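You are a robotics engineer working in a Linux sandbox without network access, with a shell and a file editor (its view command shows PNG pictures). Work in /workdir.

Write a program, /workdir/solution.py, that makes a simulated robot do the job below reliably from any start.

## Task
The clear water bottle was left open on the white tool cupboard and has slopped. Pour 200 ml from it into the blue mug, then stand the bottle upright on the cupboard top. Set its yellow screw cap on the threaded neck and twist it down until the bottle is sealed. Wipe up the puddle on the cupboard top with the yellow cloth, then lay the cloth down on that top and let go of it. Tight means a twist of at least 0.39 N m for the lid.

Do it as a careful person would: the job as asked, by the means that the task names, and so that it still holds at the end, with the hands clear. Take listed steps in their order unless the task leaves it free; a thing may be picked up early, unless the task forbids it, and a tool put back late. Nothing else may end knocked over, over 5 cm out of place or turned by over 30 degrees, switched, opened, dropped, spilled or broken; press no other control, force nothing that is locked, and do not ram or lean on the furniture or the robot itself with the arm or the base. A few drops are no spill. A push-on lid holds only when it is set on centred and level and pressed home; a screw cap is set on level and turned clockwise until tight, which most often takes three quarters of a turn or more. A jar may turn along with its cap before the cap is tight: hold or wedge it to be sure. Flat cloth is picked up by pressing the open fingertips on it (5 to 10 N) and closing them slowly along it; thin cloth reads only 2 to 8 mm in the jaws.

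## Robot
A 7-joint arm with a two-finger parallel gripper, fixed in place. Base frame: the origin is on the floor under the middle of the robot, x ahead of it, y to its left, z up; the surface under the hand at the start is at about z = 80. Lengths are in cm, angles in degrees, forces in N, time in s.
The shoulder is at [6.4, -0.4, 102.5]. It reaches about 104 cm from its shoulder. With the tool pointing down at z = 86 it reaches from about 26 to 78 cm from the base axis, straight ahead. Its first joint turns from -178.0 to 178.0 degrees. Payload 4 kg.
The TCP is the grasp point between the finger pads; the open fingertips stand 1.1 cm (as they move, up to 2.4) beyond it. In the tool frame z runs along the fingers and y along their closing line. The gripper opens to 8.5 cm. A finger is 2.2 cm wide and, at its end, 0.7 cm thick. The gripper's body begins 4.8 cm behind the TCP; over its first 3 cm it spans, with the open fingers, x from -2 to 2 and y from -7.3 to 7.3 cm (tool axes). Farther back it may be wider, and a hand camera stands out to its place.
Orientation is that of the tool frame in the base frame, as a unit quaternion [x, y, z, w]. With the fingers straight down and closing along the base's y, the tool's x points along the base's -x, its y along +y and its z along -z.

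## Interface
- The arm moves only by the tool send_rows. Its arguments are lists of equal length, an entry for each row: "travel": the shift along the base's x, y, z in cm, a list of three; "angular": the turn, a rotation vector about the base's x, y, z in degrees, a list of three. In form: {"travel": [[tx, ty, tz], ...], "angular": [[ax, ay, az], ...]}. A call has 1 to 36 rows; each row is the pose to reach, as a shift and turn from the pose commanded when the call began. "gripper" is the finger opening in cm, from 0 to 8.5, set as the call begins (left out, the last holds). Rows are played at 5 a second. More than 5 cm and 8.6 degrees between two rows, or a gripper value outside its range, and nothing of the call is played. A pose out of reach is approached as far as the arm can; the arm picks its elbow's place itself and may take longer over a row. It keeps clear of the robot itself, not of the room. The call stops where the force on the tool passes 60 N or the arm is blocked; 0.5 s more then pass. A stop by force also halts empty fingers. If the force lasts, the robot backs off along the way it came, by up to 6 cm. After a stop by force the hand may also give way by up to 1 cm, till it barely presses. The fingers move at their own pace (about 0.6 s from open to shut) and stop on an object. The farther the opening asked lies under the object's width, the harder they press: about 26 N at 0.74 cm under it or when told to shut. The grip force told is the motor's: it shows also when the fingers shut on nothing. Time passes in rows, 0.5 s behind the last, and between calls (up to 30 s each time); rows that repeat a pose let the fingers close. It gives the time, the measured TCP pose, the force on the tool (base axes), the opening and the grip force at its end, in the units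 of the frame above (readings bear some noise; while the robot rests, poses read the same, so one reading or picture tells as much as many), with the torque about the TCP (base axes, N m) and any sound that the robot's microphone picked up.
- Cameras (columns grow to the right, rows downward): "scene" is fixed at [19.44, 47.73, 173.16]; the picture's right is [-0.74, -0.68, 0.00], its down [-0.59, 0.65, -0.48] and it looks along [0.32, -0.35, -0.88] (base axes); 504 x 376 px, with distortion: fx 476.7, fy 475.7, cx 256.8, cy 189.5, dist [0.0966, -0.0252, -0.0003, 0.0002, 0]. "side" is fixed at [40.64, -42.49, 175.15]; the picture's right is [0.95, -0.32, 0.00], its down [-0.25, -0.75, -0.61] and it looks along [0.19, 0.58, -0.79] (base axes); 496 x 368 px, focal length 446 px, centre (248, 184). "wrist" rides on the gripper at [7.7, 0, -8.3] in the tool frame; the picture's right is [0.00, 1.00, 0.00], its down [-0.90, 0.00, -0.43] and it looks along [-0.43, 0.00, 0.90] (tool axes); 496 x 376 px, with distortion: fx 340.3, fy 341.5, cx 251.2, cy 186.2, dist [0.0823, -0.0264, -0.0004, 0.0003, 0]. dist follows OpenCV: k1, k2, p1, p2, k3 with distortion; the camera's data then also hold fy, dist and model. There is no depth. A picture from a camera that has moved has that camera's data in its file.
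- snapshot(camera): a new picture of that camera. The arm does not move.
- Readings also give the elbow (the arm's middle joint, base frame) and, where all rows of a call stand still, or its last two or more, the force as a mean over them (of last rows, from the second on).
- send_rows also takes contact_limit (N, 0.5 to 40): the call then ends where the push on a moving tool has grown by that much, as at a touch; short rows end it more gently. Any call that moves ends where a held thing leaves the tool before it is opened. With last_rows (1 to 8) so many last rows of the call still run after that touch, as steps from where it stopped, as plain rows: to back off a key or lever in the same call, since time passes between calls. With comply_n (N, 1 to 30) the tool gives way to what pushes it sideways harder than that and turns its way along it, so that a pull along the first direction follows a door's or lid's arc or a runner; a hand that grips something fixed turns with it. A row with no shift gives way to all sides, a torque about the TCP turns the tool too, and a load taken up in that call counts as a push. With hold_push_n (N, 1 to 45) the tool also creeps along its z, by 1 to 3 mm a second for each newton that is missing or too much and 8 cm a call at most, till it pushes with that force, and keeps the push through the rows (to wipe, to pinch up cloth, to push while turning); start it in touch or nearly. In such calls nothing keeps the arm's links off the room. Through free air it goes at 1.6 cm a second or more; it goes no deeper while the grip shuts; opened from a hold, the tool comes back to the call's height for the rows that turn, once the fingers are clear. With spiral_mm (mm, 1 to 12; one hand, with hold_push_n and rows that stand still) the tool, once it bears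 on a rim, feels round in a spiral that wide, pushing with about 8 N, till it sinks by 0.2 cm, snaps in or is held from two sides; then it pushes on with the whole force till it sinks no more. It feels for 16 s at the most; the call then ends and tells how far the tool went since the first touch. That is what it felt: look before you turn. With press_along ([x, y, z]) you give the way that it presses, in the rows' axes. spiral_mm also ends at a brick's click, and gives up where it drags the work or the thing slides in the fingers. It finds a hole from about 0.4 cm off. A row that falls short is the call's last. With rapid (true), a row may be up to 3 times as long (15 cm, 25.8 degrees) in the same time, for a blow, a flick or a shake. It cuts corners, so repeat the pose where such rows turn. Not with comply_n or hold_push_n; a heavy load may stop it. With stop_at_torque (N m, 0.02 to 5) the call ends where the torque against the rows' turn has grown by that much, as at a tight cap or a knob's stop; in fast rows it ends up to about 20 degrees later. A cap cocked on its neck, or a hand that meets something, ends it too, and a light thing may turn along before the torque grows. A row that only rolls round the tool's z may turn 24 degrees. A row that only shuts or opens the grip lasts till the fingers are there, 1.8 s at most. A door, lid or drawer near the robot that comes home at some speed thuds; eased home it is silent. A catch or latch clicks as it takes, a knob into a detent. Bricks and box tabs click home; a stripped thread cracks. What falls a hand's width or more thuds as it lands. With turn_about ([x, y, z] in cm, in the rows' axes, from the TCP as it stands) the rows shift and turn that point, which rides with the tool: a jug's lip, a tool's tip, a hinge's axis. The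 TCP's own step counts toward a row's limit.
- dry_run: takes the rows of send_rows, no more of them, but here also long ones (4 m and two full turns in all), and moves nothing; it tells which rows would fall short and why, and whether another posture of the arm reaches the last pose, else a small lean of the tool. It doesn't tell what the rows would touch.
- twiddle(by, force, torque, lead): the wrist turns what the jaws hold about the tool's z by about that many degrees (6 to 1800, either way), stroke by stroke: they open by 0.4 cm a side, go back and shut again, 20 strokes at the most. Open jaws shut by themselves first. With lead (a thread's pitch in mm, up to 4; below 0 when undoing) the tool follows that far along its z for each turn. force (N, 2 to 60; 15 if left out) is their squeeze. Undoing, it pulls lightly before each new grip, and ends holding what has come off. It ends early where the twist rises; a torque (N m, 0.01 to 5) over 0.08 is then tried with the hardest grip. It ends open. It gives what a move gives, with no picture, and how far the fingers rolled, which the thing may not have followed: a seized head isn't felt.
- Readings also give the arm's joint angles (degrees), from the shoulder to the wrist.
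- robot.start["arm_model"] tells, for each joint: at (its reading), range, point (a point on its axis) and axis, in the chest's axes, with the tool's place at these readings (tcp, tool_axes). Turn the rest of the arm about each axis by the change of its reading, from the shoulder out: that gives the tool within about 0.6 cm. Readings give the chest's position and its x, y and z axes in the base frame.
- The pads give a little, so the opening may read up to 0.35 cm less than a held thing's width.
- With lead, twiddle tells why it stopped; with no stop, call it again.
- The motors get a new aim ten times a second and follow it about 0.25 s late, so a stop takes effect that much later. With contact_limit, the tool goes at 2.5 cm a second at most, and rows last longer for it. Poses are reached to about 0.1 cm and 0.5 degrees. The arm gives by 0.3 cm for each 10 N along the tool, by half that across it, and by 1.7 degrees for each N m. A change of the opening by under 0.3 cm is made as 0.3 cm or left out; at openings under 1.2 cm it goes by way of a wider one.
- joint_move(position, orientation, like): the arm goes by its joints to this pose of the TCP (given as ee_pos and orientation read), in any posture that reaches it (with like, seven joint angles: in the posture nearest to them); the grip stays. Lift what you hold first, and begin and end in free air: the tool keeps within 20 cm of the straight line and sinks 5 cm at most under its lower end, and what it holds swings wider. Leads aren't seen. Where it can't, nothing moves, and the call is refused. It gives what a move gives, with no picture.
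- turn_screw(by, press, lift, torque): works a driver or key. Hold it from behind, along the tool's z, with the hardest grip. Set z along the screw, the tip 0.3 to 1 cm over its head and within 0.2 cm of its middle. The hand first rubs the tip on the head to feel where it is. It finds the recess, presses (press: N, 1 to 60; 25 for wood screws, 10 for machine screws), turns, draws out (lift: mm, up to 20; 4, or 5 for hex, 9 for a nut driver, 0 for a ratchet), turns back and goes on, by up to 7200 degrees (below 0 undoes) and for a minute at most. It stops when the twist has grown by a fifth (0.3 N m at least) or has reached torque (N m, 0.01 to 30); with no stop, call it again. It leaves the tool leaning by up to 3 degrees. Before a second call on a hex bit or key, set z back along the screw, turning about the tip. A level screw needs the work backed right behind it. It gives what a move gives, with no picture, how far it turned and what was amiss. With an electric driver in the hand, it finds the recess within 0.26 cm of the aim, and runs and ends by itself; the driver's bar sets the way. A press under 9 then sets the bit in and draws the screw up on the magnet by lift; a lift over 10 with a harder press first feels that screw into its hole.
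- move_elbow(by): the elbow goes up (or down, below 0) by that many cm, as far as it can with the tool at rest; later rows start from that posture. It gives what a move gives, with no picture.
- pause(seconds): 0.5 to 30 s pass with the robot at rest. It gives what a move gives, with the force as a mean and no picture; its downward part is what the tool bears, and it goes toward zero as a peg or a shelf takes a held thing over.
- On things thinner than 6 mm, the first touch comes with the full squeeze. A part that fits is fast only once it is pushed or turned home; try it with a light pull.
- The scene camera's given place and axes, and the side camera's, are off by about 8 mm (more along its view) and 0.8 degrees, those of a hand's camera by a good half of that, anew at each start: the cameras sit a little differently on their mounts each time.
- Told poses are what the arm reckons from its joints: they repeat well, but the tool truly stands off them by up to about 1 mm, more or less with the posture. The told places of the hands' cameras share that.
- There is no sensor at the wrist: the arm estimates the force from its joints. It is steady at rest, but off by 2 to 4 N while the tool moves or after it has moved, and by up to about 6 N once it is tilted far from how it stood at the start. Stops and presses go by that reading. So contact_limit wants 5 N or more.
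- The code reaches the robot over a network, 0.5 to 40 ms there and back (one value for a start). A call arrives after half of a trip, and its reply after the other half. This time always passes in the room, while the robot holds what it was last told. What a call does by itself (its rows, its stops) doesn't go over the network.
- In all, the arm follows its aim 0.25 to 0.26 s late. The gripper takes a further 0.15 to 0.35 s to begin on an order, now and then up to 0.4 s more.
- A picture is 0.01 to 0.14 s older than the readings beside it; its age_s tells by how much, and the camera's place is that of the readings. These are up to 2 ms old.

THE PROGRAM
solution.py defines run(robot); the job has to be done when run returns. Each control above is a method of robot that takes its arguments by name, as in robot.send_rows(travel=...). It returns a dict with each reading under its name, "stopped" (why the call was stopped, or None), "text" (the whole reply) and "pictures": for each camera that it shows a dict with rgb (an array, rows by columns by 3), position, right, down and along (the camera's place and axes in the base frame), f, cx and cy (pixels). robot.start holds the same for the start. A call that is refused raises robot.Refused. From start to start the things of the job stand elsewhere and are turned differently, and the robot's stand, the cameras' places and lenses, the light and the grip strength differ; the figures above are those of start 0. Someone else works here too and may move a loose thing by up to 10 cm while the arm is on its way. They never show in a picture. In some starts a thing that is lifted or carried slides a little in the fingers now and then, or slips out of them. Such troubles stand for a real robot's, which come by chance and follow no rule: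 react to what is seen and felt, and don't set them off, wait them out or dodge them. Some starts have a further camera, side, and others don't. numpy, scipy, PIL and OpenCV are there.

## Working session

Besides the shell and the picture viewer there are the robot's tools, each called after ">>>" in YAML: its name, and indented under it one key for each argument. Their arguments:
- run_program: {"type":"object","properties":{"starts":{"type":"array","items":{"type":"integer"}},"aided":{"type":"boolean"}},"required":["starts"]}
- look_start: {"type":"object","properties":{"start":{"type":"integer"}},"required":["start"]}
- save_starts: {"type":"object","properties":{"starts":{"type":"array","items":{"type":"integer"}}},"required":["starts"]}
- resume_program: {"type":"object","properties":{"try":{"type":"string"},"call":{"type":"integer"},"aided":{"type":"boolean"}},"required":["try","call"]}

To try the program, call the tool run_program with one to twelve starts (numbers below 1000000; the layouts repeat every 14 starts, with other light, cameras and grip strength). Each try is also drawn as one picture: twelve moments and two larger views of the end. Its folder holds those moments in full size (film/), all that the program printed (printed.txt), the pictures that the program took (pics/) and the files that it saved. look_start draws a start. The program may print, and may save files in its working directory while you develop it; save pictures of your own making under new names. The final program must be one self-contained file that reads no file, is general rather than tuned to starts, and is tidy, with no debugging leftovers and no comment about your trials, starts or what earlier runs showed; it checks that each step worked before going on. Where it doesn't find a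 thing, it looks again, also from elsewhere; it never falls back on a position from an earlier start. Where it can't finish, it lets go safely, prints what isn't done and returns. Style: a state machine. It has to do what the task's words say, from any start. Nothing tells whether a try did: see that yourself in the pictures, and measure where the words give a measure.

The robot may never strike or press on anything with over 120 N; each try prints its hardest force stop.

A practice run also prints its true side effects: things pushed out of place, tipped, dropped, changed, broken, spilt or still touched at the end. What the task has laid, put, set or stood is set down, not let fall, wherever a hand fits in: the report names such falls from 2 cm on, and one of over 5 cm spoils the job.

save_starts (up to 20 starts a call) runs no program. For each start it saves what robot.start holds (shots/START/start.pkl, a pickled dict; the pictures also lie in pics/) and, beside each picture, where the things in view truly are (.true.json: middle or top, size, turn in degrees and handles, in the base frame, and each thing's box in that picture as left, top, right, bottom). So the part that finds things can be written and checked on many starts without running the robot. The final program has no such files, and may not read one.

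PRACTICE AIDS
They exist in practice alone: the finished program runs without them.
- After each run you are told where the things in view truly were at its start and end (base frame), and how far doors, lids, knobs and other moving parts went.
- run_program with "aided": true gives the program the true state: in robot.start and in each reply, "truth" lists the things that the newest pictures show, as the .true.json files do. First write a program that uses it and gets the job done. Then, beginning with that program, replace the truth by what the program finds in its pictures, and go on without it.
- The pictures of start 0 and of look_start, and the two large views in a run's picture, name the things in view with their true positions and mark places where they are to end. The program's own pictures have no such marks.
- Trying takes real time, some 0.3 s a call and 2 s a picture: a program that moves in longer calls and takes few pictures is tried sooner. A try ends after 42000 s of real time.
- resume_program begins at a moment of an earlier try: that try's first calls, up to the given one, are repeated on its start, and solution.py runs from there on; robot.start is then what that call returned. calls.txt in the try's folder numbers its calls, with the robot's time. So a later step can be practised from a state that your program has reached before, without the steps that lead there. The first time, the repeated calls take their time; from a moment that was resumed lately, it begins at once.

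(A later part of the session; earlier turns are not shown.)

```bash
cd /workdir && cp solution.py solution_074.py && sed -n 1,480p solution.py
```

```text
"""Pour 200 ml into the mug, seal the bottle and wipe up the puddle.

The job is a state machine (class Job). Each state looks, plans, acts, checks
the outcome and names the next state. Lengths are in cm, angles in degrees.

The bottle is too light to resist the twist that seals it. So once the cap is
run down, the hand tilts the bottle by its cap and wedges its foot into the
corner between the wall and the parts cabinet for the last part of the turn.
"""
from collections import Counter, namedtuple
from contextlib import suppress
from functools import cached_property, partial
from itertools import product
from operator import itemgetter

import cv2
import numpy as np
from scipy.ndimage import map_coordinates
from scipy.optimize import least_squares
from scipy.spatial.transform import Rotation

UP = np.array([0.0, 0.0, 1.0])
TOP = 80.0  # height of the cupboard top
LEAN_BACK = 16.0  # of the upper arm at most, because of the mast behind it

# The furniture, from the middle of the top: u to the right, v to the wall, h up.
HALF_WIDTH, HALF_DEPTH, WALL = 40.0, 20.0, 21.1
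CABINET_LEFT, CABINET_RIGHT, CABINET_FRONT, CABINET_HEIGHT = -5.0, 35.0, 3.25, 29.2

# The things of the job.
BOTTLE_HEIGHT, BOTTLE_RADIUS, FOOT_RADIUS, LIP_RADIUS = 21.3, 3.05, 2.5, 1.1
BORE_HEIGHTS = [0.3, 0.9, 13.8, 15.1, 17.0, 18.6, 19.2, BOTTLE_HEIGHT]
BORE_RADII = [2.55, 3.03, 3.03, 2.55, 1.83, 1.23, 1.12, 1.1]  # of the bottle's inside at those heights
RING_HEIGHT, RING_RADIUS = 19.6, 1.55  # of the yellow ring round its neck
GRASP_HEIGHT = 10.5  # of the TCP on the bottle
CAP_HEIGHT, CAP_RADIUS, CAP_BORE = 1.3, 1.6, 1.35
CAP_SEAT = 20.4  # height of the cap's lower edge once it is screwed down
MUG_HEIGHT, MUG_RADIUS, MUG_BORE, MUG_FLOOR = 9.5, 3.85, 3.3, 0.4
TAPE_HEIGHT, TAPE_RADIUS = 2.5, 5.6
CLOTH_HEIGHT = 0.5

TARGET_ML = 200.0
USUAL_FILL = 365.0, 35.0  # ml in an opened bottle, and the doubt of that
TIGHT_NM = 0.39


class Stuck(Exception):
    """The job cannot go on."""


# ------------------------------------------------------------------ geometry

def unit(vector):
    return np.asarray(vector, float) / np.linalg.norm(vector)


def rotation(axis, degrees):
    """Rotation matrix about an axis; a stack of them for several angles."""
    return Rotation.from_rotvec(np.multiply.outer(np.radians(degrees), unit(axis))).as_matrix()


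def turn_between(first, second):
    """Rotation vector, in degrees, that takes one set of axes to another."""
    return Rotation.from_matrix(second @ first.T).as_rotvec(degrees=True)


def direction(heading, pitch=0.0):
    """Unit vector with a heading about the vertical and a pitch below level."""
    heading, pitch = np.radians([heading, pitch])
    return np.array([np.cos(heading) * np.cos(pitch), np.sin(heading) * np.cos(pitch), -np.sin(pitch)])


def heading_of(vector):
    return np.degrees(np.arctan2(vector[1], vector[0]))


def pointing(heading, pitch):
    """Axes with z along that direction and x, the camera's side, on top."""
    x, z = direction(heading, pitch - 90), direction(heading, pitch)
    return np.column_stack([x, np.cross(z, x), z])


def at_height(point, height):
    """The point above or below this one at a height over the cupboard top."""
    return np.array([point[0], point[1], TOP + height])


def apart(first, second):
    """Level distance between two points."""
    return np.hypot(first[0] - second[0], first[1] - second[1])


def circle(centre, radius, count=48):
    angle = np.linspace(0, 2 * np.pi, count, endpoint=False)
    return centre + radius * np.column_stack([np.cos(angle), np.sin(angle), 0 * angle])


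def cylinder(foot, radius, high, low=0.0):
    """Points on both rims of an upright cylinder."""
    return np.vstack([circle(at_height(foot, height), radius) for height in (low, high)])


def area_of(outline):
    return cv2.contourArea(outline[:, :2].astype(np.float32))


def middle_of(outline):
    moments = cv2.moments(outline[:, :2].astype(np.float32))
    return np.array([moments["m10"] / moments["m00"], moments["m01"] / moments["m00"], TOP])


class Pose(namedtuple("Pose", "p R")):
    """A place and a set of axes in the base frame."""

    def moved(self, shift):
        return Pose(self.p + shift, self.R)

    def turned(self, axis, degrees, about):
        turn = rotation(axis, degrees)
        return Pose(about + turn @ (self.p - about), turn @ self.R)

    def backed(self, distance):
        """The pose drawn back along the level part of its z."""
        return self.moved(-distance * direction(heading_of(self.R[:, 2])))

    def raised_to(self, height):
        return Pose(at_height(self.p, height), self.R)

    @property
    def height(self):
        return self.p[2] - TOP

    def to_base(self, points):
        return np.asarray(points, float) @ self.R.T + self.p

    def to_local(self, points):
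        return (np.asarray(points, float) - self.p) @ self.R


def through(poses, step=3.0, turn_step=7.5):
    """Rows that lead from the first pose through the others in bounded steps."""
    rows = []
    for start, goal in zip(poses, poses[1:]):
        shift, turn = goal.p - start.p, turn_between(start.R, goal.R)
        count = int(np.ceil(max(np.linalg.norm(shift) / step, np.linalg.norm(turn) / turn_step, 1)))
        parts = np.arange(1, count + 1) / count
        turns = Rotation.from_rotvec(np.outer(parts, turn), degrees=True).as_matrix()
        rows += [Pose(start.p + part * shift, each @ start.R) for part, each in zip(parts, turns)]
    return rows


def dense(poses):
    return [poses[0], *through(poses)]


def arc(pose, axis, degrees, about, step=7.5):
    """Rows that turn a pose about an axis through a point."""
    count = int(np.ceil(abs(degrees) / step))
    return [pose.turned(axis, degrees * i / count, about) for i in range(1, count + 1)]


# ------------------------------------------------------- the arm and the room

class Kinematics:
    """The arm's joints, both ways; the inverse keeps the elbow up."""

    def __init__(self, start):
        model = start["arm_model"]
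        chest = Pose(np.array(start["chest position"]), np.array(start["chest axes"]).T)
        self.limits = np.array(model["range"])
        self.at = np.array(model["at"])
        self.points = chest.to_base(model["point"])
        self.axes = np.array(model["axis"]) @ chest.R.T
        self.tool = Pose(chest.to_base(model["tcp"]), chest.R @ np.array(model["tool_axes"]).T)
        (tcp,), (self.straight,), (points,) = self.forward(np.zeros((1, 7)))
        self.shoulder = np.array([*points[0, :2], points[1, 2]])
        self.upper, self.fore, self.hand = np.diff([points[1, 2], points[3, 2], points[5, 2], tcp[2]])

    def forward(self, joints):
        """TCP, tool axes and the joints' places for each row of joint angles."""
        axes, shift, points = np.eye(3), np.zeros((len(joints), 3)), []
        for point, axis, change in zip(self.points, self.axes, (joints - self.at).T):
            points.append(axes @ point + shift)
            axes = axes @ rotation(axis, change)
            shift = points[-1] - axes @ point
        return axes @ self.tool.p + shift, axes @ self.tool.R, np.stack(points, 1)

    def pose(self, joints):
        (tcp,), (axes,), _ = self.forward(joints[None])
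        return Pose(tcp, axes)

    def inverse(self, path, bend):
        """Joint angles along a path, with the wrist bent one way (1) or the other (-1)."""
        axes = np.array([pose.R for pose in path])
        x, y, z = (np.array([pose.p for pose in path]) - self.hand * axes[:, :, 2] - self.shoulder).T
        out, swing = np.hypot(x, y), np.arctan2(y, x)
        cosine = (out * out + z * z - self.upper ** 2 - self.fore ** 2) / (2 * self.upper * self.fore)
        elbow = np.arccos(np.clip(cosine, -1, 1))
        lift = np.arctan2(out, z) - np.arctan2(self.fore * np.sin(elbow), self.upper + self.fore * np.cos(elbow))
        forearm = Rotation.from_euler("ZY", np.column_stack([swing, lift + elbow])).as_matrix()
        wrist = forearm.transpose(0, 2, 1) @ axes @ self.straight.T
        twist = np.unwrap(-np.arctan2(bend * wrist[:, 1, 2], bend * wrist[:, 0, 2]))
        roll = np.unwrap(-np.arctan2(bend * wrist[:, 2, 1], -bend * wrist[:, 2, 0]))
        flex = bend * np.arccos(np.clip(wrist[:, 2, 2], -1, 1))
        return np.degrees(np.column_stack([swing, lift, 0 * swing, elbow, twist, flex, roll]))


def fingertip(opening):
    """How far the fingertips stand beyond the TCP."""
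    return np.interp(opening, [0, 3.2, 5.2, 6.5, 8.5], [2.4, 2.3, 2.05, 1.75, 1.1])


def hand_balls(opening):
    """Balls (x, y, z, radius in the tool frame) round the fingers, and round the rest of the hand."""
    half, tip = opening / 2, fingertip(opening)
    fingers = [(x, side * (half + 0.35), tip - 0.4, 0.45) for x in (-0.7, 0.7) for side in (-1, 1)]
    fingers += [(0, side * (half + 0.7), tip - 3.3, 1.2) for side in (-1, 1)]
    body = [(0, side * (3.3 + 0.45 * half), -6.0, 2.1) for side in (-1, 1)]
    body += [(0, 0, z, 4.4) for z in (-9.5, -14, -19, -25, -31)]
    body += [(8.4, 0, -10.2, 2.9), (5.5, 2.2, -19, 3.2), (5.5, -2.2, -19, 3.2)]
    return np.array(fingers), np.array(body)


class Room:
    """Where the cupboard stands and where the things on it were last seen."""

    def __init__(self):
        self.frame = None
        self.places = {}  # name -> middle of the thing's foot
        self.handle = None  # heading of the mug's handle
        self.cap_lies_open = False  # whether it has fallen with its open side up
        self.outlines = {}  # name -> polygon on the top, for the cloth and the puddle

    @property
    def ahead(self):
        """Heading towards the wall."""
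        return heading_of(self.frame.R[:, 1])

    def point(self, u, v, h=0.0):
        return self.frame.to_base([u, v, h])

    def place_of(self, name):
        """Where a thing was last seen, or None."""
        return middle_of(self.outlines[name]) if name in self.outlines else self.places.get(name)

    def on_top(self, point, margin=0.0):
        u, v, _ = self.frame.to_local(point)
        return min(HALF_WIDTH - abs(u), HALF_DEPTH - abs(v)) > margin

    def cylinders(self):
        """The standing things as (name, foot, radius, height)."""
        sizes = dict(bottle=[(BOTTLE_RADIUS, 15.0), (1.9, BOTTLE_HEIGHT + 0.5)], cap=[(CAP_RADIUS, CAP_HEIGHT)],
                     mug=[(MUG_RADIUS, MUG_HEIGHT)], tape=[(TAPE_RADIUS, TAPE_HEIGHT)])
        found = [(name, foot, *size) for name, foot in self.places.items() for size in sizes[name]]
        if "mug" in self.places and self.handle is not None:
            found += [("mug", self.places["mug"] + out * direction(self.handle), 1.3, height)
                      for out, height in ((4.8, 8.7), (6.6, 7.8))]
        return found

    def distance(self, points, skip=()):
        """Distance from each point to the nearest obstacle that is not skipped."""
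        local = self.frame.to_local(points)
        nearest = WALL - local[..., 1]
        boxes = [("top", (-HALF_WIDTH, -HALF_DEPTH - 2, -TOP), (HALF_WIDTH, WALL, 0)),
                 ("cabinet", (CABINET_LEFT, CABINET_FRONT, 0), (CABINET_RIGHT, WALL, CABINET_HEIGHT)),
                 ("handles", (CABINET_LEFT + 2, CABINET_FRONT - 1.6, 4), (CABINET_RIGHT, WALL, CABINET_HEIGHT - 3)),
                 ("brackets", (CABINET_LEFT + 3, WALL - 9, 0), (CABINET_RIGHT, WALL, CABINET_HEIGHT + 9)),
                 ("peg rail", (-58, WALL - 10, 60.5), (-5, WALL, 70))]
        for name, low, high in boxes:
            if name not in skip:
                beyond = np.maximum(np.maximum(low - local, local - high), 0)
                nearest = np.minimum(nearest, np.linalg.norm(beyond, axis=-1))
        for name, foot, radius, height in self.cylinders():
            if name not in skip:
                offset = points - foot
                out = np.maximum(np.linalg.norm(offset[..., :2], axis=-1) - radius, 0)
                nearest = np.minimum(nearest, np.hypot(out, np.maximum(offset[..., 2] - height, 0)))
        return nearest

    def gap_to(self, name, point):
        """Level distance from a point to the cloth or the puddle; below 0 over it."""
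        return -cv2.pointPolygonTest(self.outlines[name][:, :2].astype(np.float32), (point[0], point[1]), True)

    def on_cloth(self, point, margin=0.0):
        return self.gap_to("cloth", point) < margin

    def free_radius(self, point, skip=()):
        """Radius of the bare, dry patch of the top round a point."""
        u, v, _ = self.frame.to_local(point)
        gaps = [HALF_WIDTH - abs(u), HALF_DEPTH - abs(v), self.distance(at_height(point, 1.0), ("top", *skip))]
        return min(gaps + [self.gap_to(name, point) for name in self.outlines if name not in skip])

    def bottle_may_lean(self):
        """Whether the bottle's neck is where it would be with one side of the foot on the cloth."""
        return -1.0 < self.gap_to("cloth", self.places["bottle"]) < 4.7

    def in_sight(self, eye, target):
        """Whether the furniture leaves the line between two points free."""
        line = eye + np.outer(np.linspace(0, 0.93, 40), target - eye)
        return self.distance(line, ("top", "brackets", *self.places)).min() > 0


Plan = namedtuple("Plan", "cost joints path detail")


class Planner:
    """Rates paths of the tool by their room to the obstacles and to the joints' limits."""

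    def __init__(self, kinematics, room):
        self.kinematics, self.room = kinematics, room

    def clearances(self, joints, opening, skip=(), load=None):
        """Least distance to the room of the fingers with their load, and of the rest."""
        tcp, axes, points = self.kinematics.forward(joints)

        def gap(balls, ignored):
            centres = tcp[:, None] + balls[:, :3] @ axes.transpose(0, 2, 1)
            return (self.room.distance(centres, ignored) - balls[:, 3]).min()

        fingers, body = hand_balls(opening)
        if load is not None:
            fingers = np.vstack([fingers, load])
        forearm = np.stack([points[:, 5] + part * (points[:, 3] - points[:, 5]) for part in (0.3, 0.6, 1)], 1)
        rest = min(gap(body, skip), self.room.distance(forearm).min() - 5.3)
        return gap(fingers, ("top", *skip)), rest

    def rate(self, path, opening, skip=(), load=None, bends=(1, -1), penalty=0.0, detail=None):
        """The path as a Plan with its better wrist bend, or None if it cannot be driven."""
        plans = []
        for bend in bends:
            joints = self.kinematics.inverse(path, bend)
            low, high = self.kinematics.limits.T
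            spare = np.minimum(joints - low, high - joints).min(0)
            slack = [*((spare - [5, 5, 5, 5, 15, 5, 15]) / [20, 15, 20, 15, 40, 15, 40]),
                     (joints[:, 1].min() + LEAN_BACK) / 8, (joints[:, 3].min() - 18) / 20,
                     (np.abs(joints[:, 5]).min() - 10) / 20]
            if min(slack) > 0:
                fingers, rest = self.clearances(joints, opening, skip, load)
                slack += [fingers / 1.5, (rest - 0.3) / 2.5]
            if min(slack) > 0:
                shortfall = np.maximum(1 - np.array(slack), 0)
                cost = (shortfall ** 2).sum() + (shortfall[-2:] ** 4).sum() * 3 + np.abs(joints[0, 4]) / 900
                plans.append(Plan(cost + penalty, joints[0], path, detail))
        return best(plans)

    def joint_route(self, start, goal, opening):
        """Postures between which the joints can run straight, with the arm drawn in where needed."""
        def drawn_in(joints, lift, elbow):
            return np.array([joints[0], lift, 0, elbow, *joints[4:]])

        def room_on(route):
            joints = np.vstack([np.linspace(a, b, 25) for a, b in zip(route, route[1:])])
            lowest = self.kinematics.forward(joints)[0][:, 2].min() - TOP
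            return min(*self.clearances(joints, opening), lowest - 3.0)

        routes = [[start, goal]]
        for arm in product((-10, 0, 10, 20, 30, 40), (70, 85, 100, 115, 130)):
            routes += [[start, drawn_in(start + part * (goal - start), *arm), goal] for part in (0.3, 0.5, 0.7)]
            routes += [[start, drawn_in(start, *arm), drawn_in(goal, *arm), goal]]
        routes.sort(key=lambda route: np.abs(np.diff(route, axis=0)[:, :4]).sum() + 10 * len(route))
        wanted = min(3.0, 0.8 * room_on([start, start]), 0.8 * room_on([goal, goal]))
        route = next((route for route in routes if room_on(route) >= wanted), None) or max(routes, key=room_on)
        if room_on(route) < min(wanted, 0.5) - 0.3:
            raise Stuck("the arm finds no free way")
        return [each for a, b in zip(route, route[1:]) for each in self._legs(a, b)]

    def _legs(self, start, goal):
        """Splits a joint move until the tool keeps near its straight line in each part."""
        tcp = self.kinematics.forward(np.linspace(start, goal, 15))[0]
        bulge = np.linalg.norm(tcp - np.linspace(tcp[0], tcp[-1], 15), axis=1).max()
        if bulge < 12 and tcp[:, 2].min() > min(tcp[0, 2], tcp[-1, 2]) - 2.5:
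            return [goal]
        middle = (start + goal) / 2
        return self._legs(start, middle) + self._legs(middle, goal)


def best(plans):
    return min((plan for plan in plans if plan), key=lambda plan: plan.cost, default=None)


class Arm:
    """The robot's controls in terms of poses, and its latest readings."""

    def __init__(self, robot):
        self.robot = robot
        self._note(robot.start)

    def _note(self, reply):
        self.pose = Pose(np.array(reply["ee_pos"], float), Rotation.from_quat(reply["orientation"]).as_matrix())
        self.joints = np.array(reply["joint angles"], float)
        self.force = np.array(reply.get("mean force", reply["force"]), float)
        self.torque = np.array(reply["wrist_torque"], float)
        self.width, self.squeeze = reply["grip_width"], reply["grasp_force"]
        self.time, self.stopped = reply["time"], reply["stopped"]

    @property
    def bend(self):
        return 1 if self.joints[5] >= 0 else -1

    def play(self, path, **options):
        """Plays the poses as rows; False if the robot stopped on the way."""
        rows = through([self.pose, *path], 4.0, 8.0)
        calls = int(np.ceil(len(rows) / 36))
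        for index in np.array_split(np.arange(len(rows)), calls):
            self._note(self.robot.send_rows(
                travel=[(rows[i].p - self.pose.p).tolist() for i in index],
                angular=[turn_between(self.pose.R, rows[i].R).tolist() for i in index], **options))
            if self.stopped:
                return False
        return True

    def move(self, *goals, step=2.5, **options):
        """Goes straight through the poses; False if the robot stopped on the way."""
        return self.play(through([self.pose, *goals], step), **options)

    def settle_at(self, goal, within=0.12):
        """Takes out what is left between the tool and a pose nearby."""
        if np.linalg.norm(goal.p - self.pose.p) > within:
            self.play([goal, goal])

    def touch(self, shift, limit=6.0, step=0.25):
        """Goes by that shift at most; True if it met something."""
        return not self.move(self.pose.moved(shift), step=step, contact_limit=limit)

    def press(self, newtons, along, path=None, rows=6, **options):
        """Pushes that hard along a direction, standing still or following a path."""
        return self.play(path or [self.pose] * rows, hold_push_n=newtons, press_along=along.tolist(), **options)

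    def grip(self, opening, rows=4):
        self.play([self.pose] * rows, gripper=opening)

    def rest(self, seconds=0.5):
        self._note(self.robot.pause(seconds=seconds))

    def swing(self, pose, joints):
        """Goes to a pose by the joints, in the posture given."""
        self._note(self.robot.joint_move(position=pose.p.tolist(), like=joints.tolist(),
                                         orientation=Rotation.from_matrix(pose.R).as_quat().tolist()))
        if not self.stopped and np.linalg.norm(pose.p - self.pose.p) > 0.3:
            self.rest()
        return not self.stopped


# -------------------------------------------------------------------- seeing

class View:
    """A picture with its camera (x right, y down, z along) and its colours."""

    def __init__(self, picture):
        axes = np.column_stack([picture["right"], picture["down"], picture["along"]])
        self.told = Pose(np.array(picture["position"], float), Rotation.from_matrix(axes).as_matrix())
        self.camera = self.told
        self.lens = np.array([[picture["f"], 0, picture["cx"]],
                              [0, picture.get("fy", picture["f"]), picture["cy"]], [0, 0, 1]], float)
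        self.distortion = np.array(picture.get("dist", np.zeros(5)), float)
        rgb = np.asarray(picture["rgb"], np.float32) + 4
        grey = rgb[(rgb.min(2) > 0.7 * rgb.max(2)) & (rgb.min(2) > 60) & (rgb.max(2) < 254)]
        cast = np.median(grey / grey.mean(1, keepdims=True), axis=0) if len(grey) > 500 else np.ones(3)
        self.rgb = rgb / cast.astype(np.float32)
        red, green, blue = self.rgb.transpose(2, 0, 1)
        brightest = np.maximum(self.rgb.max(2), 45)
        yellowness = (np.minimum(red, green) - blue) / brightest
        self.yellow = np.clip((yellowness - 0.2) / 0.25, 0, 1)
        self.pale_yellow = np.clip((yellowness - 0.11) / 0.2, 0, 1)  # thin things blur into what is behind them
        self.blue = np.clip(((blue - np.maximum(red, 0.7 * green)) / brightest - 0.25) / 0.25, 0, 1)
        self.light = np.log(self.rgb.mean(2))
        self.tint = np.log((green + blue) / (2 * red))  # water is a little blue-green
        self.clear = np.ones(red.shape, np.float32)  # 0 where the hand is in the way
        self.found = {}  # name -> place of each thing that shows

    @cached_property
    def amber(self):
        """The yellow without the cloth, which has a very even hue; the cap's is a little off it."""
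        _, labels, stats, _ = cv2.connectedComponentsWithStats(np.uint8(self.yellow > 0.1))
        cloth = (labels > 0) & (stats[labels, cv2.CC_STAT_AREA] > 4000)
        if not cloth.any():
            return self.yellow
        hue = cv2.GaussianBlur(np.log(self.rgb[..., 0] / self.rgb[..., 1]), (0, 0), 1.5)
        unlike = np.clip(np.abs(hue - np.median(hue[cloth])) / 0.011 - 1, 0, 1) * self.yellow
        return np.where(cloth, cv2.morphologyEx(unlike, cv2.MORPH_OPEN, np.ones((9, 9))), self.yellow)
```

```bash
cd /workdir && sed -n 1355,1700p solution.py
```

```text
            return self.rate(dense([here, above, *poses]), 0.7, bends=(self.arm.bend,),
                             penalty=lean / 30 + abs(turn + 90) / 200, detail=(above, poses))

        return best(plan(*option) for option in product(range(-150, 31, 15), (0, 10, 20, 30, 40))) if ends else None


# ------------------------------------------------------------------- the job

class Job:
    """The state machine. Each state is a method that returns the next one, or None at the end."""
    VISITS = 15  # to one state, at most
    WEIGHINGS = 4  # between two steps of the tilt
    FIRST_ML = 70  # of the step that starts the flow, at most
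    TAPS = 30  # of the cap on the neck after one look, at most
    PUSHES = 21.0, 24.0, 27.0, 30.0, 33.0  # N of the bottle into the corner, while its cap is twisted

    def __init__(self, robot):
        self.refused = robot.Refused
        self.arm, self.room = Arm(robot), Room()
        self.eyes = Eyes(robot, self.arm, self.room)
        self.moves = Moves(self.arm, Kinematics(robot.start), self.room)
        self.visits = Counter()
        self.to_do = ["pour the water", "stand the bottle up", "seal the bottle", "wipe up the puddle",
                      "lay the cloth down"]
        self.held = None  # name of what is in the fingers
        self.home = None  # tool pose at which that was picked up
        self.confirmed = False  # whether a thing hidden from the last look was then seen in its place from elsewhere
        self.to_pour = True  # whether the mug is known to need more
        self.flow = Flow(*USUAL_FILL)
        self.in_mug = 0.0
        self.stroke = None  # of the hand on the cap
        self.cap_in_hand = None  # middle of its underside, in the tool frame
        self.cap_look = None  # its yellow in the hand camera's picture
        self.cap_home = None  # where it lay
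        self.wedge = None  # the way into the corner
        self.tightness = 0.0  # the greatest twist that the cap has taken

    def run(self):
        state = self.survey
        try:
            while state:
                self.visits[state.__name__] += 1
                if self.visits[state.__name__] > self.VISITS:
                    raise Stuck(f"the step '{state.__name__}' keeps failing")
                state = state()
        except Exception as trouble:  # whatever it is, nothing may stay in the hand
            print(f"Stopped: {trouble}.")
            self.let_go()
        print(f"Not done: {', '.join(self.to_do)}." if self.to_do else "The job is done.")

    def finished(self, step):
        if step in self.to_do:
            self.to_do.remove(step)

    def let_go(self):
        """Puts what is held back where it came from, and takes the hand away."""
        arm = self.arm
        with suppress(self.refused):
            if self.held:
                arm.move(self.home.raised_to(max(arm.pose.height, self.home.height + 2)), step=1.5, contact_limit=15)
                self.set_down(self.home.height + (2.0 if self.held == "cloth" else 0.0))
                arm.grip(min(arm.width + 2.5, 8.5))
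            arm.move(arm.pose.moved(-6 * arm.pose.R[:, 2]), contact_limit=10)

    # ---------------------------------------------------- getting about, looking

    @staticmethod
    def need(plan, aim):
        if plan is None:
            raise Stuck(f"the arm finds no way to {aim}")
        return plan

    def travel(self, plan, opening):
        """Takes the empty hand to where a plan begins."""
        arm, kinematics = self.arm, self.moves.kinematics
        route = self.moves.planner.joint_route(arm.joints, plan.joints, arm.width)
        for pose, joints in zip([*map(kinematics.pose, route[:-1]), plan.path[0]], route):
            try:
                arrived = arm.swing(pose, joints)
            except self.refused:
                arrived = arm.play([*map(kinematics.pose, np.linspace(arm.joints, joints, 20)[1:-1]), pose, pose],
                                   contact_limit=20)
            if not arrived:
                raise Stuck("the arm was stopped on its way")
        if abs(opening - arm.width) > 0.3:
            arm.grip(opening, rows=2)

    def look_at(self, target, distance, turn=-15, pitch=62, roll=0):
        self.travel(self.need(self.moves.view(self.eyes.pose_for, target, distance, turn, pitch, roll), "look"), 8.5)
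        return self.eyes.look()

    def search(self, name):
        """Looks for a thing where it was last, then all over the top; gives the picture that shows it."""
        last, height = self.room.place_of(name), dict(bottle=16.0, mug=5.0).get(name, 0.0)
        spots = [] if last is None else [(last + height * UP, 50 if name == "cloth" else 36, -20, 70)]
        spots += [(self.room.point(u, v, height / 2), 50, turn, 70)
                  for u, v, turn in ((-22, 5, 0), (-2, -8, -30), (-14, 10, -50), (-26, -8, 20), (20, -8, -45))]
        for spot in spots:
            view = self.look_at(*spot)
            if name in view.found:
                return view
        raise Stuck(f"the {name} is nowhere to be seen")

    def find(self, name):
        """Looks for a thing from here, and else from elsewhere."""
        if name not in self.eyes.look().found:
            self.search(name)

    def last_look(self, name, aimed_at):
        """The small shift that a thing needs after one more look, or None if it has to be planned for anew."""
        before = dict(self.room.places)
        if name not in self.eyes.look().found and not self.confirmed:
            self.search(name)
            self.confirmed = apart(self.room.places[name], aimed_at) < 0.7
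            return None
        self.confirmed = False
        shift = self.room.places[name] - aimed_at
        others_stand = all(apart(place, self.room.places[other]) < 1.5 for other, place in before.items())
        return shift if np.linalg.norm(shift) < 0.7 and others_stand else None

    def set_down(self, height):
        """Lowers what is held until it bears, at a little under that height of the TCP at the latest."""
        arm = self.arm
        for _ in range(3):
            before = arm.force[2]
            if not arm.touch(min(height - 0.25 - arm.pose.height, 0) * UP) or arm.pose.height < height + 0.2:
                return
            if arm.force[2] - before > 5:
                return

    # ------------------------------------------------------------------ survey

    def survey(self):
        """Finds the cupboard and the things on it."""
        eyes, room = self.eyes, self.room
        if not eyes.guess_cupboard():
            return self.look_round
        views = []
        for u, v, h, *how in ((-21, 7, 6, 50, -10, 70, 0), (3, -6, 0, 44, -35, 68, 0), (-23, 11, 9, 42, -40, 60, -90)):
            views.append(self.look_at(room.point(u, v, h), *how))
            fit = eyes.fit_cupboard()
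        if fit < 0.5:
            return self.look_round
        for name in ("puddle", "cloth"):
            if not any(name in view.found for view in views):
                self.search(name)
        for name in 2 * ("mug", "bottle", "cap"):
            if not eyes.is_sure_of(name):
                self.search(name)
        eyes.renew_fixed()
        eyes.learn_blue()
        return self.take_bottle

    def look_round(self):
        """Takes new pictures, with the hand turned and a little higher."""
        arm = self.arm
        arm.move(arm.pose.turned(UP, np.copysign(50, arm.joints[6]), arm.pose.p).moved(2 * UP), contact_limit=15)
        self.eyes.snap()
        self.eyes.renew_fixed()
        return self.survey

    # ----------------------------------------------------------------- pouring

    def take_bottle(self):
        arm, moves, aimed_at = self.arm, self.moves, self.room.places["bottle"]
        plan = self.need(moves.grasp(), "grasp the bottle")
        moves.grip_pitch, opening = plan.detail
        moves.grip_height = GRASP_HEIGHT
        self.travel(plan, opening)
        shift = self.last_look("bottle", aimed_at)
        if shift is None:
            return self.take_bottle
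        leaning = self.room.bottle_may_lean()
        if leaning:
            shift += 0.7 * unit(self.room.place_of("cloth") - aimed_at)
        grasp = plan.path[-1].moved(shift)
        arm.move(grasp.backed(5.5))
        arm.move(grasp, grasp, step=1.2)
        arm.grip(5.3, rows=5)
        if not 5.45 < arm.width < 6.4:
            self.leave_bottle()
            return self.take_bottle
        self.held, self.home = "bottle", grasp
        self.eyes.forget("bottle")
        lifted = grasp.moved(CARRY_HEIGHT * UP)
        if not (self.carry([lifted]) and self.carry([lifted.backed(5.5)])):
            return self.save_bottle
        return self.pour if self.to_pour and not leaning else self.stand_bottle

    def holds_bottle(self):
        """Whether the bottle is still in the fingers and has not slid far down; notes how far it has."""
        arm, moves = self.arm, self.moves
        if arm.width < 5.45:
            return False
        height = self.eyes.height_of_grip(arm.pose.R @ pointing(0, moves.grip_pitch).T @ pointing(0, 0),
                                          moves.grip_height)
        if height is None or height < moves.grip_height + 1.1:
            return True
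        moves.grip_height = height
        return False

    def carry(self, poses):
        """Moves the bottle gently, a short leg at a time; False as soon as it has slipped."""
        rows = through([self.arm.pose, *poses], 1.2)
        for leg in np.array_split(np.arange(len(rows)), int(np.ceil(len(rows) / 7))):
            self.arm.play([rows[i] for i in leg])
            if not self.holds_bottle():
                return False
        return True

    def save_bottle(self):
        """A bottle that has slid is stood down, to be taken anew. On the cloth's edge it could topple,
        so from near there it is first carried clear, if the fingers still have it by its body."""
        arm, height = self.arm, self.moves.grip_height
        if arm.width > 5.45:
            if height < GRASP_HEIGHT + 2.6 and self.room.on_cloth(arm.pose.p, 5.4):
                arm.move(arm.pose.raised_to(height + CARRY_HEIGHT), step=1.0)
                return self.stand_bottle
            self.set_down(GRASP_HEIGHT)
        self.leave_bottle()
        return self.take_bottle

    def leave_bottle(self):
        arm = self.arm
        arm.grip(8.5)
        self.held = None
        self.eyes.forget("bottle")
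        self.room.places["bottle"] = at_height(arm.pose.p, 0)
        arm.move(arm.pose.backed(6), arm.pose.backed(9).moved(11 * UP), step=2.0)
        self.find("bottle")

    def pour(self):
        arm = self.arm
        way, heading, side = self.need(self.moves.pour(), "pour").detail
        if not self.carry(way):
            return self.save_bottle
        pose_at, tilt = partial(self.moves.pour_pose, heading, side), self.flow.safe_tilt
        arm.play([pose_at(angle) for angle in np.linspace(0, tilt, 20)])
        if self.holds_bottle():
            if self.visits["pour"] > 4 or not self.eyes.mug_has_moved():
                tilt = self.meter_out(self.flow, pose_at, tilt)
                self.in_mug += self.flow.poured
            self.to_pour = False
        arm.play([pose_at(angle) for angle in np.linspace(tilt, 0, 18)])
        return self.stand_bottle if self.holds_bottle() else self.save_bottle

    def meter_out(self, flow, pose_at, tilt):
        """Tips the bottle in a few steps, weighing it between them; gives the tilt it ends at.

        A large pour cannot be reckoned closely, so it is aimed a little short."""
        arm, upright = self.arm, pose_at(0).R.T @ UP
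        wanted = np.interp(TARGET_ML - self.in_mug, [0, 30, TARGET_ML], [0, 30, 0.87 * TARGET_ML])

        def true_tilt():
            return np.degrees(np.arccos((arm.pose.R @ upright)[2]))

        def turn(tilts, rows):
            arm.play([pose_at(angle) for angle in tilts])
            flow.turned(rows, true_tilt(), arm.time)
            return tilts[-1]

        flow.time, flow.tilt, weighings = arm.time, tilt, self.WEIGHINGS
        for _ in range(40):
            soon, later = flow.outcomes(0, [1.1, 3.5])
            if soon > wanted or arm.width < 5.45:
                break
            if weighings >= self.WEIGHINGS and tilt < 97 and later < wanted:
                amount = wanted + 5 if flow.poured > 15 else min(wanted + 5, flow.poured + self.FIRST_ML)
                steps = np.arange(1, 98.6 - tilt, 0.5)
                step = np.interp(amount, flow.outcomes(steps, 3.8, caution=1), steps)
                rows = int(np.ceil(step / flow.ON))
                tilt, weighings = turn(np.linspace(tilt, tilt + step, rows + 1)[1:], rows), 0
            else:
                arm.rest()
                flow.weighed(arm.force[2], true_tilt(), arm.time)
                weighings += 1
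        wait = np.abs(flow.outcomes(0, flow.ROW * np.arange(7)) - wanted).argmin()
        return turn([tilt] * wait + [tilt - flow.BACK * row for row in range(1, 7)], 6)

    def stand_bottle(self):
        plan = self.need(self.moves.stand(), "stand the bottle up")
        if not self.carry(plan.detail):
            return self.save_bottle
        self.set_down(plan.path[0].height)
        self.leave_bottle()
        return self.take_bottle if self.to_pour or self.room.bottle_may_lean() else self.check_mug

    def check_mug(self):
        """Reads the mug's level until two views agree; what is missing is poured after."""
        reckoned, readings = self.in_mug, []
        for turn, pitch in ((10, 54), (-35, 58), (-60, 52), (35, 62)):
            view = self.look_at(at_height(self.room.places["mug"], 7), 24, turn, pitch)
            reading = water_in_mug(view if "mug" in view.found else self.search("mug"))
            if reading is None:
                continue
            if agreeing := [other for other in readings if abs(other - reading) < 6]:
                self.in_mug = np.mean([reading, *agreeing])
                break
            readings.append(reading)
        if self.in_mug < TARGET_ML - 8 and self.visits["check_mug"] < 4:
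            self.eyes.renew_fixed()
            self.eyes.learn_blue()
            self.to_pour, self.flow = True, self.flow.renewed(self.in_mug - reckoned)
            return self.take_bottle
        self.finished("stand the bottle up")
        if abs(self.in_mug - TARGET_ML) < 20:
            self.finished("pour the water")
        print(f"The mug holds {self.in_mug:.0f} ml.")
        return self.take_cap

    # ----------------------------------------------------------------- capping

    def take_cap(self):
        if self.room.cap_lies_open:
            return self.turn_cap_over
        arm, aimed_at = self.arm, self.room.places["cap"]
        plan = self.need(self.moves.pick_cap(), "pick the cap up")
        self.travel(plan, CAP_OPENING)
        shift = self.last_look("cap", aimed_at)
        if shift is None or self.room.cap_lies_open:
            return self.take_cap
        grip, high, self.stroke = plan.detail
        grip = grip.moved(shift)
        arm.move(grip.moved(1.5 * UP), grip.moved(0.5 * UP), grip, grip, step=2.0)
        arm.settle_at(grip)
        arm.grip(2.5)
        self.held, self.home, self.cap_home = "cap", grip, self.room.places["cap"]
        self.cap_in_hand = arm.pose.to_local(self.cap_home) * [1, 0, 1]
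        view = self.eyes.snap()
        self.cap_look = view.yellow * view.paint(cylinder(self.cap_home, CAP_RADIUS + 0.3, CAP_HEIGHT + 0.3, -0.1))
        if not self.holds_cap():
            return self.tip_cap_over if arm.width < 2 * CAP_RADIUS else self.look_for_cap
        self.eyes.forget("cap")
        arm.move(grip.moved(2 * UP), high)
        return self.set_cap

    def tip_cap_over(self):
        """A cap that gives trouble may stand on its edge between the fingers; a light brush lays it flat."""
        if plan := self.moves.brush():
            self.arm.move(*plan.path, step=0.5, contact_limit=8)
        return self.look_for_cap

    def turn_cap_over(self):
        """Turns a cap that has fallen with its open side up, by way of its edge."""
        arm, aimed_at = self.arm, self.room.places["cap"]
        plan = self.need(self.moves.turn_over(), "turn the cap over")
```

```bash
cd /workdir && sed -n 1700,2003p solution.py
```

```text
        plan = self.need(self.moves.turn_over(), "turn the cap over")
        self.travel(plan, CAP_OPENING)
        shift = self.last_look("cap", aimed_at)
        if shift is None or not self.room.cap_lies_open:
            return self.take_cap
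        grip, first, back, second = plan.detail
        grip = grip.moved(shift)
        for reach, turn in (([grip.moved(-1.5 * grip.R[:, 2]), grip], first), (back, second)):
            arm.move(*reach, reach[-1], step=1.5)
            arm.settle_at(reach[-1])
            arm.grip(2.5)
            self.held, self.home = "cap", reach[-1]
            if not self.holds_cap():
                break
            arm.move(*turn, turn[-1], step=1.5)
            if not self.holds_cap():
                break
            arm.settle_at(turn[-1])
            arm.grip(4.2)
        return self.look_for_cap

    def look_for_cap(self):
        """Takes the hand away from a cap that it has put down or lost."""
        arm = self.arm
        self.eyes.forget("cap")
        self.room.places["cap"] = at_height(arm.pose.to_base([0, 0, fingertip(arm.width)]), 0)
        arm.grip(CAP_OPENING)
        self.held = None
        arm.move(arm.pose.moved(5 * UP))
        self.search("cap")
        return self.take_cap

    def holds_cap(self):
        return 2.85 < self.arm.width < 3.45

    def cap_sits_well(self, view):
        """Whether the cap is still where it was gripped."""
        return self.holds_cap() and (view.yellow * self.cap_look).sum() > 0.9 * (self.cap_look ** 2).sum()

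    def put_cap_back(self):
        """Sets a cap that sits badly in the fingers down again, to take it anew."""
        arm = self.arm
        if not self.holds_cap():
            return self.look_for_cap
        arm.move(arm.pose.raised_to(max(arm.pose.height, BOTTLE_HEIGHT + 5)))
        arm.move(self.home.raised_to(arm.pose.height))
        self.set_down(self.home.height)
        if arm.pose.height < BOTTLE_HEIGHT:
            arm.grip(4.2)
            return self.tip_cap_over
        # Something bears this high up if the cap has caught on the neck and has brought the bottle along.
        return self.cap_is_on if self.holds_cap() else self.look_for_cap

    def over_neck(self, height):
        """Tool pose that holds the cap's underside at that height on the bottle's axis."""
        axes = pointing(self.stroke.heading, 90 - self.stroke.lean)
        return Pose(at_height(self.room.places["bottle"], height) - axes @ self.cap_in_hand, axes)

    def set_cap(self):
        arm, aimed_at = self.arm, self.room.places["bottle"]
        for pose in self.moves.neck_views(self.over_neck(0).R):
            arm.move(pose)
            view = self.eyes.look(skip=("cap",))
            if "bottle" in view.found or not self.holds_cap():
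                break
        if "bottle" not in view.found or apart(self.room.places["bottle"], aimed_at) > 1.5:
            return self.put_cap_back
        if not self.cap_sits_well(view):
            return self.put_cap_back
        if self.tap_cap_on():
            return self.cap_is_on
        arm.move(arm.pose.moved(2 * UP))
        return self.set_cap if self.visits["set_cap"] % 2 else self.put_cap_back

    def tap_cap_on(self, cell=0.03):
        """The cap has under a millimetre of play, and rubbing it round only drags the bottle along. So it
        is tapped on the rim, each time where the neck most likely is, until it sinks; False if it does not."""
        arm, foot = self.arm, self.room.places["bottle"]
        x, y = np.mgrid[-0.6:0.6:cell, -0.6:0.6:cell]
        chance = (0.15 ** 2 + x * x + y * y) ** -2

        def underside():
            return arm.pose.to_base(self.cap_in_hand) - foot

        def tap(shift, rim):
            above = self.over_neck(rim + 0.35).moved(shift)
            arm.move(arm.pose.raised_to(max(arm.pose.height, above.height)), above, above, step=1.5)
            arm.touch(-1.25 * UP, limit=5, step=0.125)

        tap(0.5 * direction(self.stroke.heading), BOTTLE_HEIGHT + 0.3)  # off the middle, to feel the rim's height
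        arm.press(6, -UP, rows=4)
        self.unload(-UP)
        rims = [underside()[2]]
        for _ in range(self.TAPS):
            if not self.holds_cap() or abs(rims[-1] - BOTTLE_HEIGHT) > 0.8:
                break
            likeliest, rim = cv2.GaussianBlur(chance, (0, 0), 0.05 / cell).argmax(), np.median(rims[-5:])
            tap([x.flat[likeliest], y.flat[likeliest], 0], max(rim, rims[-1]))
            if underside()[2] < rim - 0.12:
                arm.press(8, -UP)
                self.unload(-UP)
                if underside()[2] < rim - 0.4:
                    return self.holds_cap()
            at_x, at_y, height = underside()
            chance[np.hypot(x - at_x, y - at_y) < 0.08] *= 0.2
            rims.append(height)
        return False

    def cap_is_on(self):
        self.eyes.shapes["bottle"] = CAPPED
        self.eyes.shapes.pop("cap", None)
        self.leave_cap()
        return self.thread_cap

    def unload(self, along):
        """Takes the push along a direction off, so that the hand stays put when it opens."""
        for _ in range(4):
            push = -self.arm.force @ along
            if push < 3.5:
                return
            self.arm.play([self.arm.pose.moved(-0.045 * push * along)] * 2)

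    def thread_cap(self):
        """Runs the cap down stroke by stroke. Once it seats, the bottle merely turns along."""
        arm, aimed_at = self.arm, self.room.places["bottle"]
        plan = self.need(self.moves.thread(), "turn the cap")
        self.travel(plan, 4.6)
        shift = self.last_look("bottle", aimed_at)
        if shift is None:
            return self.thread_cap
        heading, lean, span = plan.detail
        axis = at_height(aimed_at + shift, CAP_SEAT + 0.15)
        start = cap_grip(axis, heading, lean, 0.25)
        self.cap_in_hand = start.to_local(axis)
        arm.move(start.moved(2.5 * UP), start, start, step=1.5)
        for _ in range(int(np.ceil(430 / span))):
            arm.grip(0, rows=3)
            arm.press(8, -UP, rows=4)
            arm.press(8, -UP, arc(arm.pose, -UP, span, axis))
            self.unload(-UP)
            arm.grip(4.6, rows=2)
            arm.play([*arc(start, -UP, span, axis)[::-1], start, start])
        self.leave_cap()
        return self.tighten_cap

    def tighten_cap(self):
        """Carries the bottle by its cap to where it can be tilted into the corner."""
        arm, aimed_at = self.arm, self.room.places["bottle"]
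        plan = self.need(self.moves.wedge(), "wedge the bottle in the corner")
        self.travel(plan, 4.6)
        shift = self.last_look("bottle", aimed_at)
        if shift is None:
            return self.tighten_cap
        self.wedge = plan.detail
        grip, stood = self.wedge.grip.moved(shift), self.wedge.stood
        arm.move(grip.moved(1.5 * UP), grip, grip, step=1.5)
        arm.settle_at(grip)
        arm.grip(0)
        self.held, self.home = "bottle", stood
        self.cap_in_hand = arm.pose.to_local(at_height(aimed_at + shift, CAP_SEAT)) * [1, 0, 1]
        arm.move(grip.moved(1.2 * UP), step=0.4)
        if self.holds_cap():
            arm.move(stood.moved(1.2 * UP), step=1.0)
        if not self.holds_cap():
            return self.regrip_cap
        if not arm.touch(-2.0 * UP, limit=7, step=0.15):
            return self.cap_came_off
        return self.twist_in_corner if arm.pose.height < stood.height + 0.3 else self.regrip_cap

    def leave_cap(self):
        """Opens the fingers on the bottle's cap and looks where the bottle stands."""
        arm, under = self.arm, self.arm.pose.to_base(self.cap_in_hand)
        arm.grip(4.8)
        self.held = None
        arm.move(arm.pose.moved(3 * UP), sighting(under, arm.pose.R))
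        self.eyes.forget("bottle")
        self.room.places["bottle"] = at_height(under, 0)
        self.find("bottle")

    def regrip_cap(self):
        """Stands a bottle that has slid in the fingers down, to take it anew."""
        if self.holds_cap():
            self.set_down(self.home.height)
        self.leave_cap()
        return self.tighten_cap

    def cap_came_off(self):
        """The bottle did not come along, so the thread has not taken: the cap has to be set on anew."""
        self.held, self.home = "cap", Pose(self.cap_home - self.arm.pose.R @ self.cap_in_hand, self.arm.pose.R)
        self.eyes.shapes = dict(SHAPES)
        self.eyes.current.pop("bottle", None)
        return self.put_cap_back

    def twist_in_corner(self):
        arm, (_, stood, tilting, away, slide, nook) = self.arm, self.wedge
        on_axis = self.cap_in_hand
        self.home = stood
        arm.play([stood, *tilting])
        if arm.touch(-(slide + 2.5) * away, limit=12, step=0.5) and self.holds_cap():
            self.tightness = max(self.tightness, self.twist(on_axis, nook))
        turned = tilting[-1].R.T @ arm.pose.R
        back = [Pose(pose.to_base(on_axis - turned @ on_axis), pose.R @ turned) for pose in [*tilting[::-1], stood]]
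        arm.move(back[0], step=0.7)
        arm.play(back)
        arm.touch(-1.2 * UP)
        self.leave_cap()
        if self.tightness < 1.15 * TIGHT_NM and self.visits["twist_in_corner"] < 3:
            return self.tighten_cap
        if self.tightness >= TIGHT_NM:
            self.finished("seal the bottle")
        print(f"The cap took a twist of {self.tightness:.2f} N m.")
        return self.check_puddle

    def twist(self, on_axis, foot):
        """Turns the cap of the wedged bottle in strokes; gives the greatest twist felt. The corner holds the bottle
        the better the harder it is pushed in, so the push grows until the pads begin to slide down the cap."""
        arm, twists, unslid = self.arm, [0.0], None

        def to_foot():
            return foot - arm.pose.to_base(on_axis)

        def turning(degrees, step):
            return arc(arm.pose, unit(to_foot()), degrees, arm.pose.to_base(on_axis), step)

        for push in self.PUSHES:
            arm.press(push, unit(to_foot()), rows=12)
            axis, unslid = unit(to_foot()), unslid or np.linalg.norm(to_foot())
            idle, turned, slid = arm.torque @ axis, 0.0, False
            while turned < WEDGE_TWIST and not slid:
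                arm.press(push, axis, turning(WEDGE_TWIST / 2, 2.0))
                twists.append(idle - arm.torque @ axis)
                turned, slid = turned + WEDGE_TWIST / 2, np.linalg.norm(to_foot()) < unslid - 0.4
            self.unload(axis)
            if slid:
                break
            arm.play(turning(-turned, 4.0))
        return max(twists)

    # ------------------------------------------------------------------ wiping

    def check_puddle(self):
        """Takes a fresh look at the puddle and at what stands beside it."""
        self.look_at(self.room.place_of("puddle") + 6 * self.room.frame.R[:, 0], 46, -35, 68)
        return self.take_cloth

    def take_cloth(self):
        arm = self.arm
        self.search("cloth")
        plan = self.need(self.moves.pinch(), "pick the cloth up")
        self.travel(plan, CLOTH_OPENING)
        if self.eyes.cloth_has_moved():
            return self.take_cloth
        pinch = plan.path[-1]
        arm.move(pinch.moved(3 * UP))
        arm.touch(-3.5 * UP, limit=5, step=0.2)
        arm.press(7, -UP, rows=5)
        for opening in (5.2, 3.9, 2.6, 1.3, 0):
            arm.press(7, -UP, rows=4, gripper=opening)
        self.held, self.home = "cloth", pinch
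        arm.move(arm.pose.moved(5 * UP), step=1.0)
        arm.move(plan.path[0], step=2.0)
        return self.wipe if self.holds_cloth() else self.take_cloth

    def holds_cloth(self):
        if self.arm.width < 0.15:
            self.held = None
        return self.held is not None

    def wipe(self):
        arm = self.arm
        (above, poses), lifted = self.need(self.moves.wipe(), "wipe").detail, arm.pose
        arm.move(above, poses[0].moved(1.5 * UP), step=2.0)
        if self.holds_cloth():
            arm.press(7, -UP, rows=8)
            for goal in [*poses[1:], *poses[-2::-1]]:
                arm.press(7, -UP, through([arm.pose, goal.raised_to(arm.pose.height)], 0.9))
        arm.move(arm.pose.raised_to(lifted.height), lifted, step=2.0)
        return self.lay_cloth if self.holds_cloth() else self.take_cloth

    def lay_cloth(self):
        arm = self.arm
        arm.move(arm.pose.raised_to(5.5), step=1.5)
        arm.touch(-2.0 * UP, limit=5)
        arm.grip(6.0)
        self.held = None
        arm.move(arm.pose.moved(15 * UP))
        return self.check_top

    def check_top(self):
        """Sees that the cloth lies on the top and that the puddle is gone."""
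        self.search("cloth")
        self.finished("lay the cloth down")
        place = self.room.place_of("puddle")
        self.eyes.forget("puddle")
        wet = self.look_at(place, 36, -35, 68).found.get("puddle")
        if wet is None or apart(wet, place) > 14:
            self.finished("wipe up the puddle")
        elif self.visits["check_top"] < 3:
            return self.take_cloth
        return None


def run(robot):
    Job(robot).run()
```

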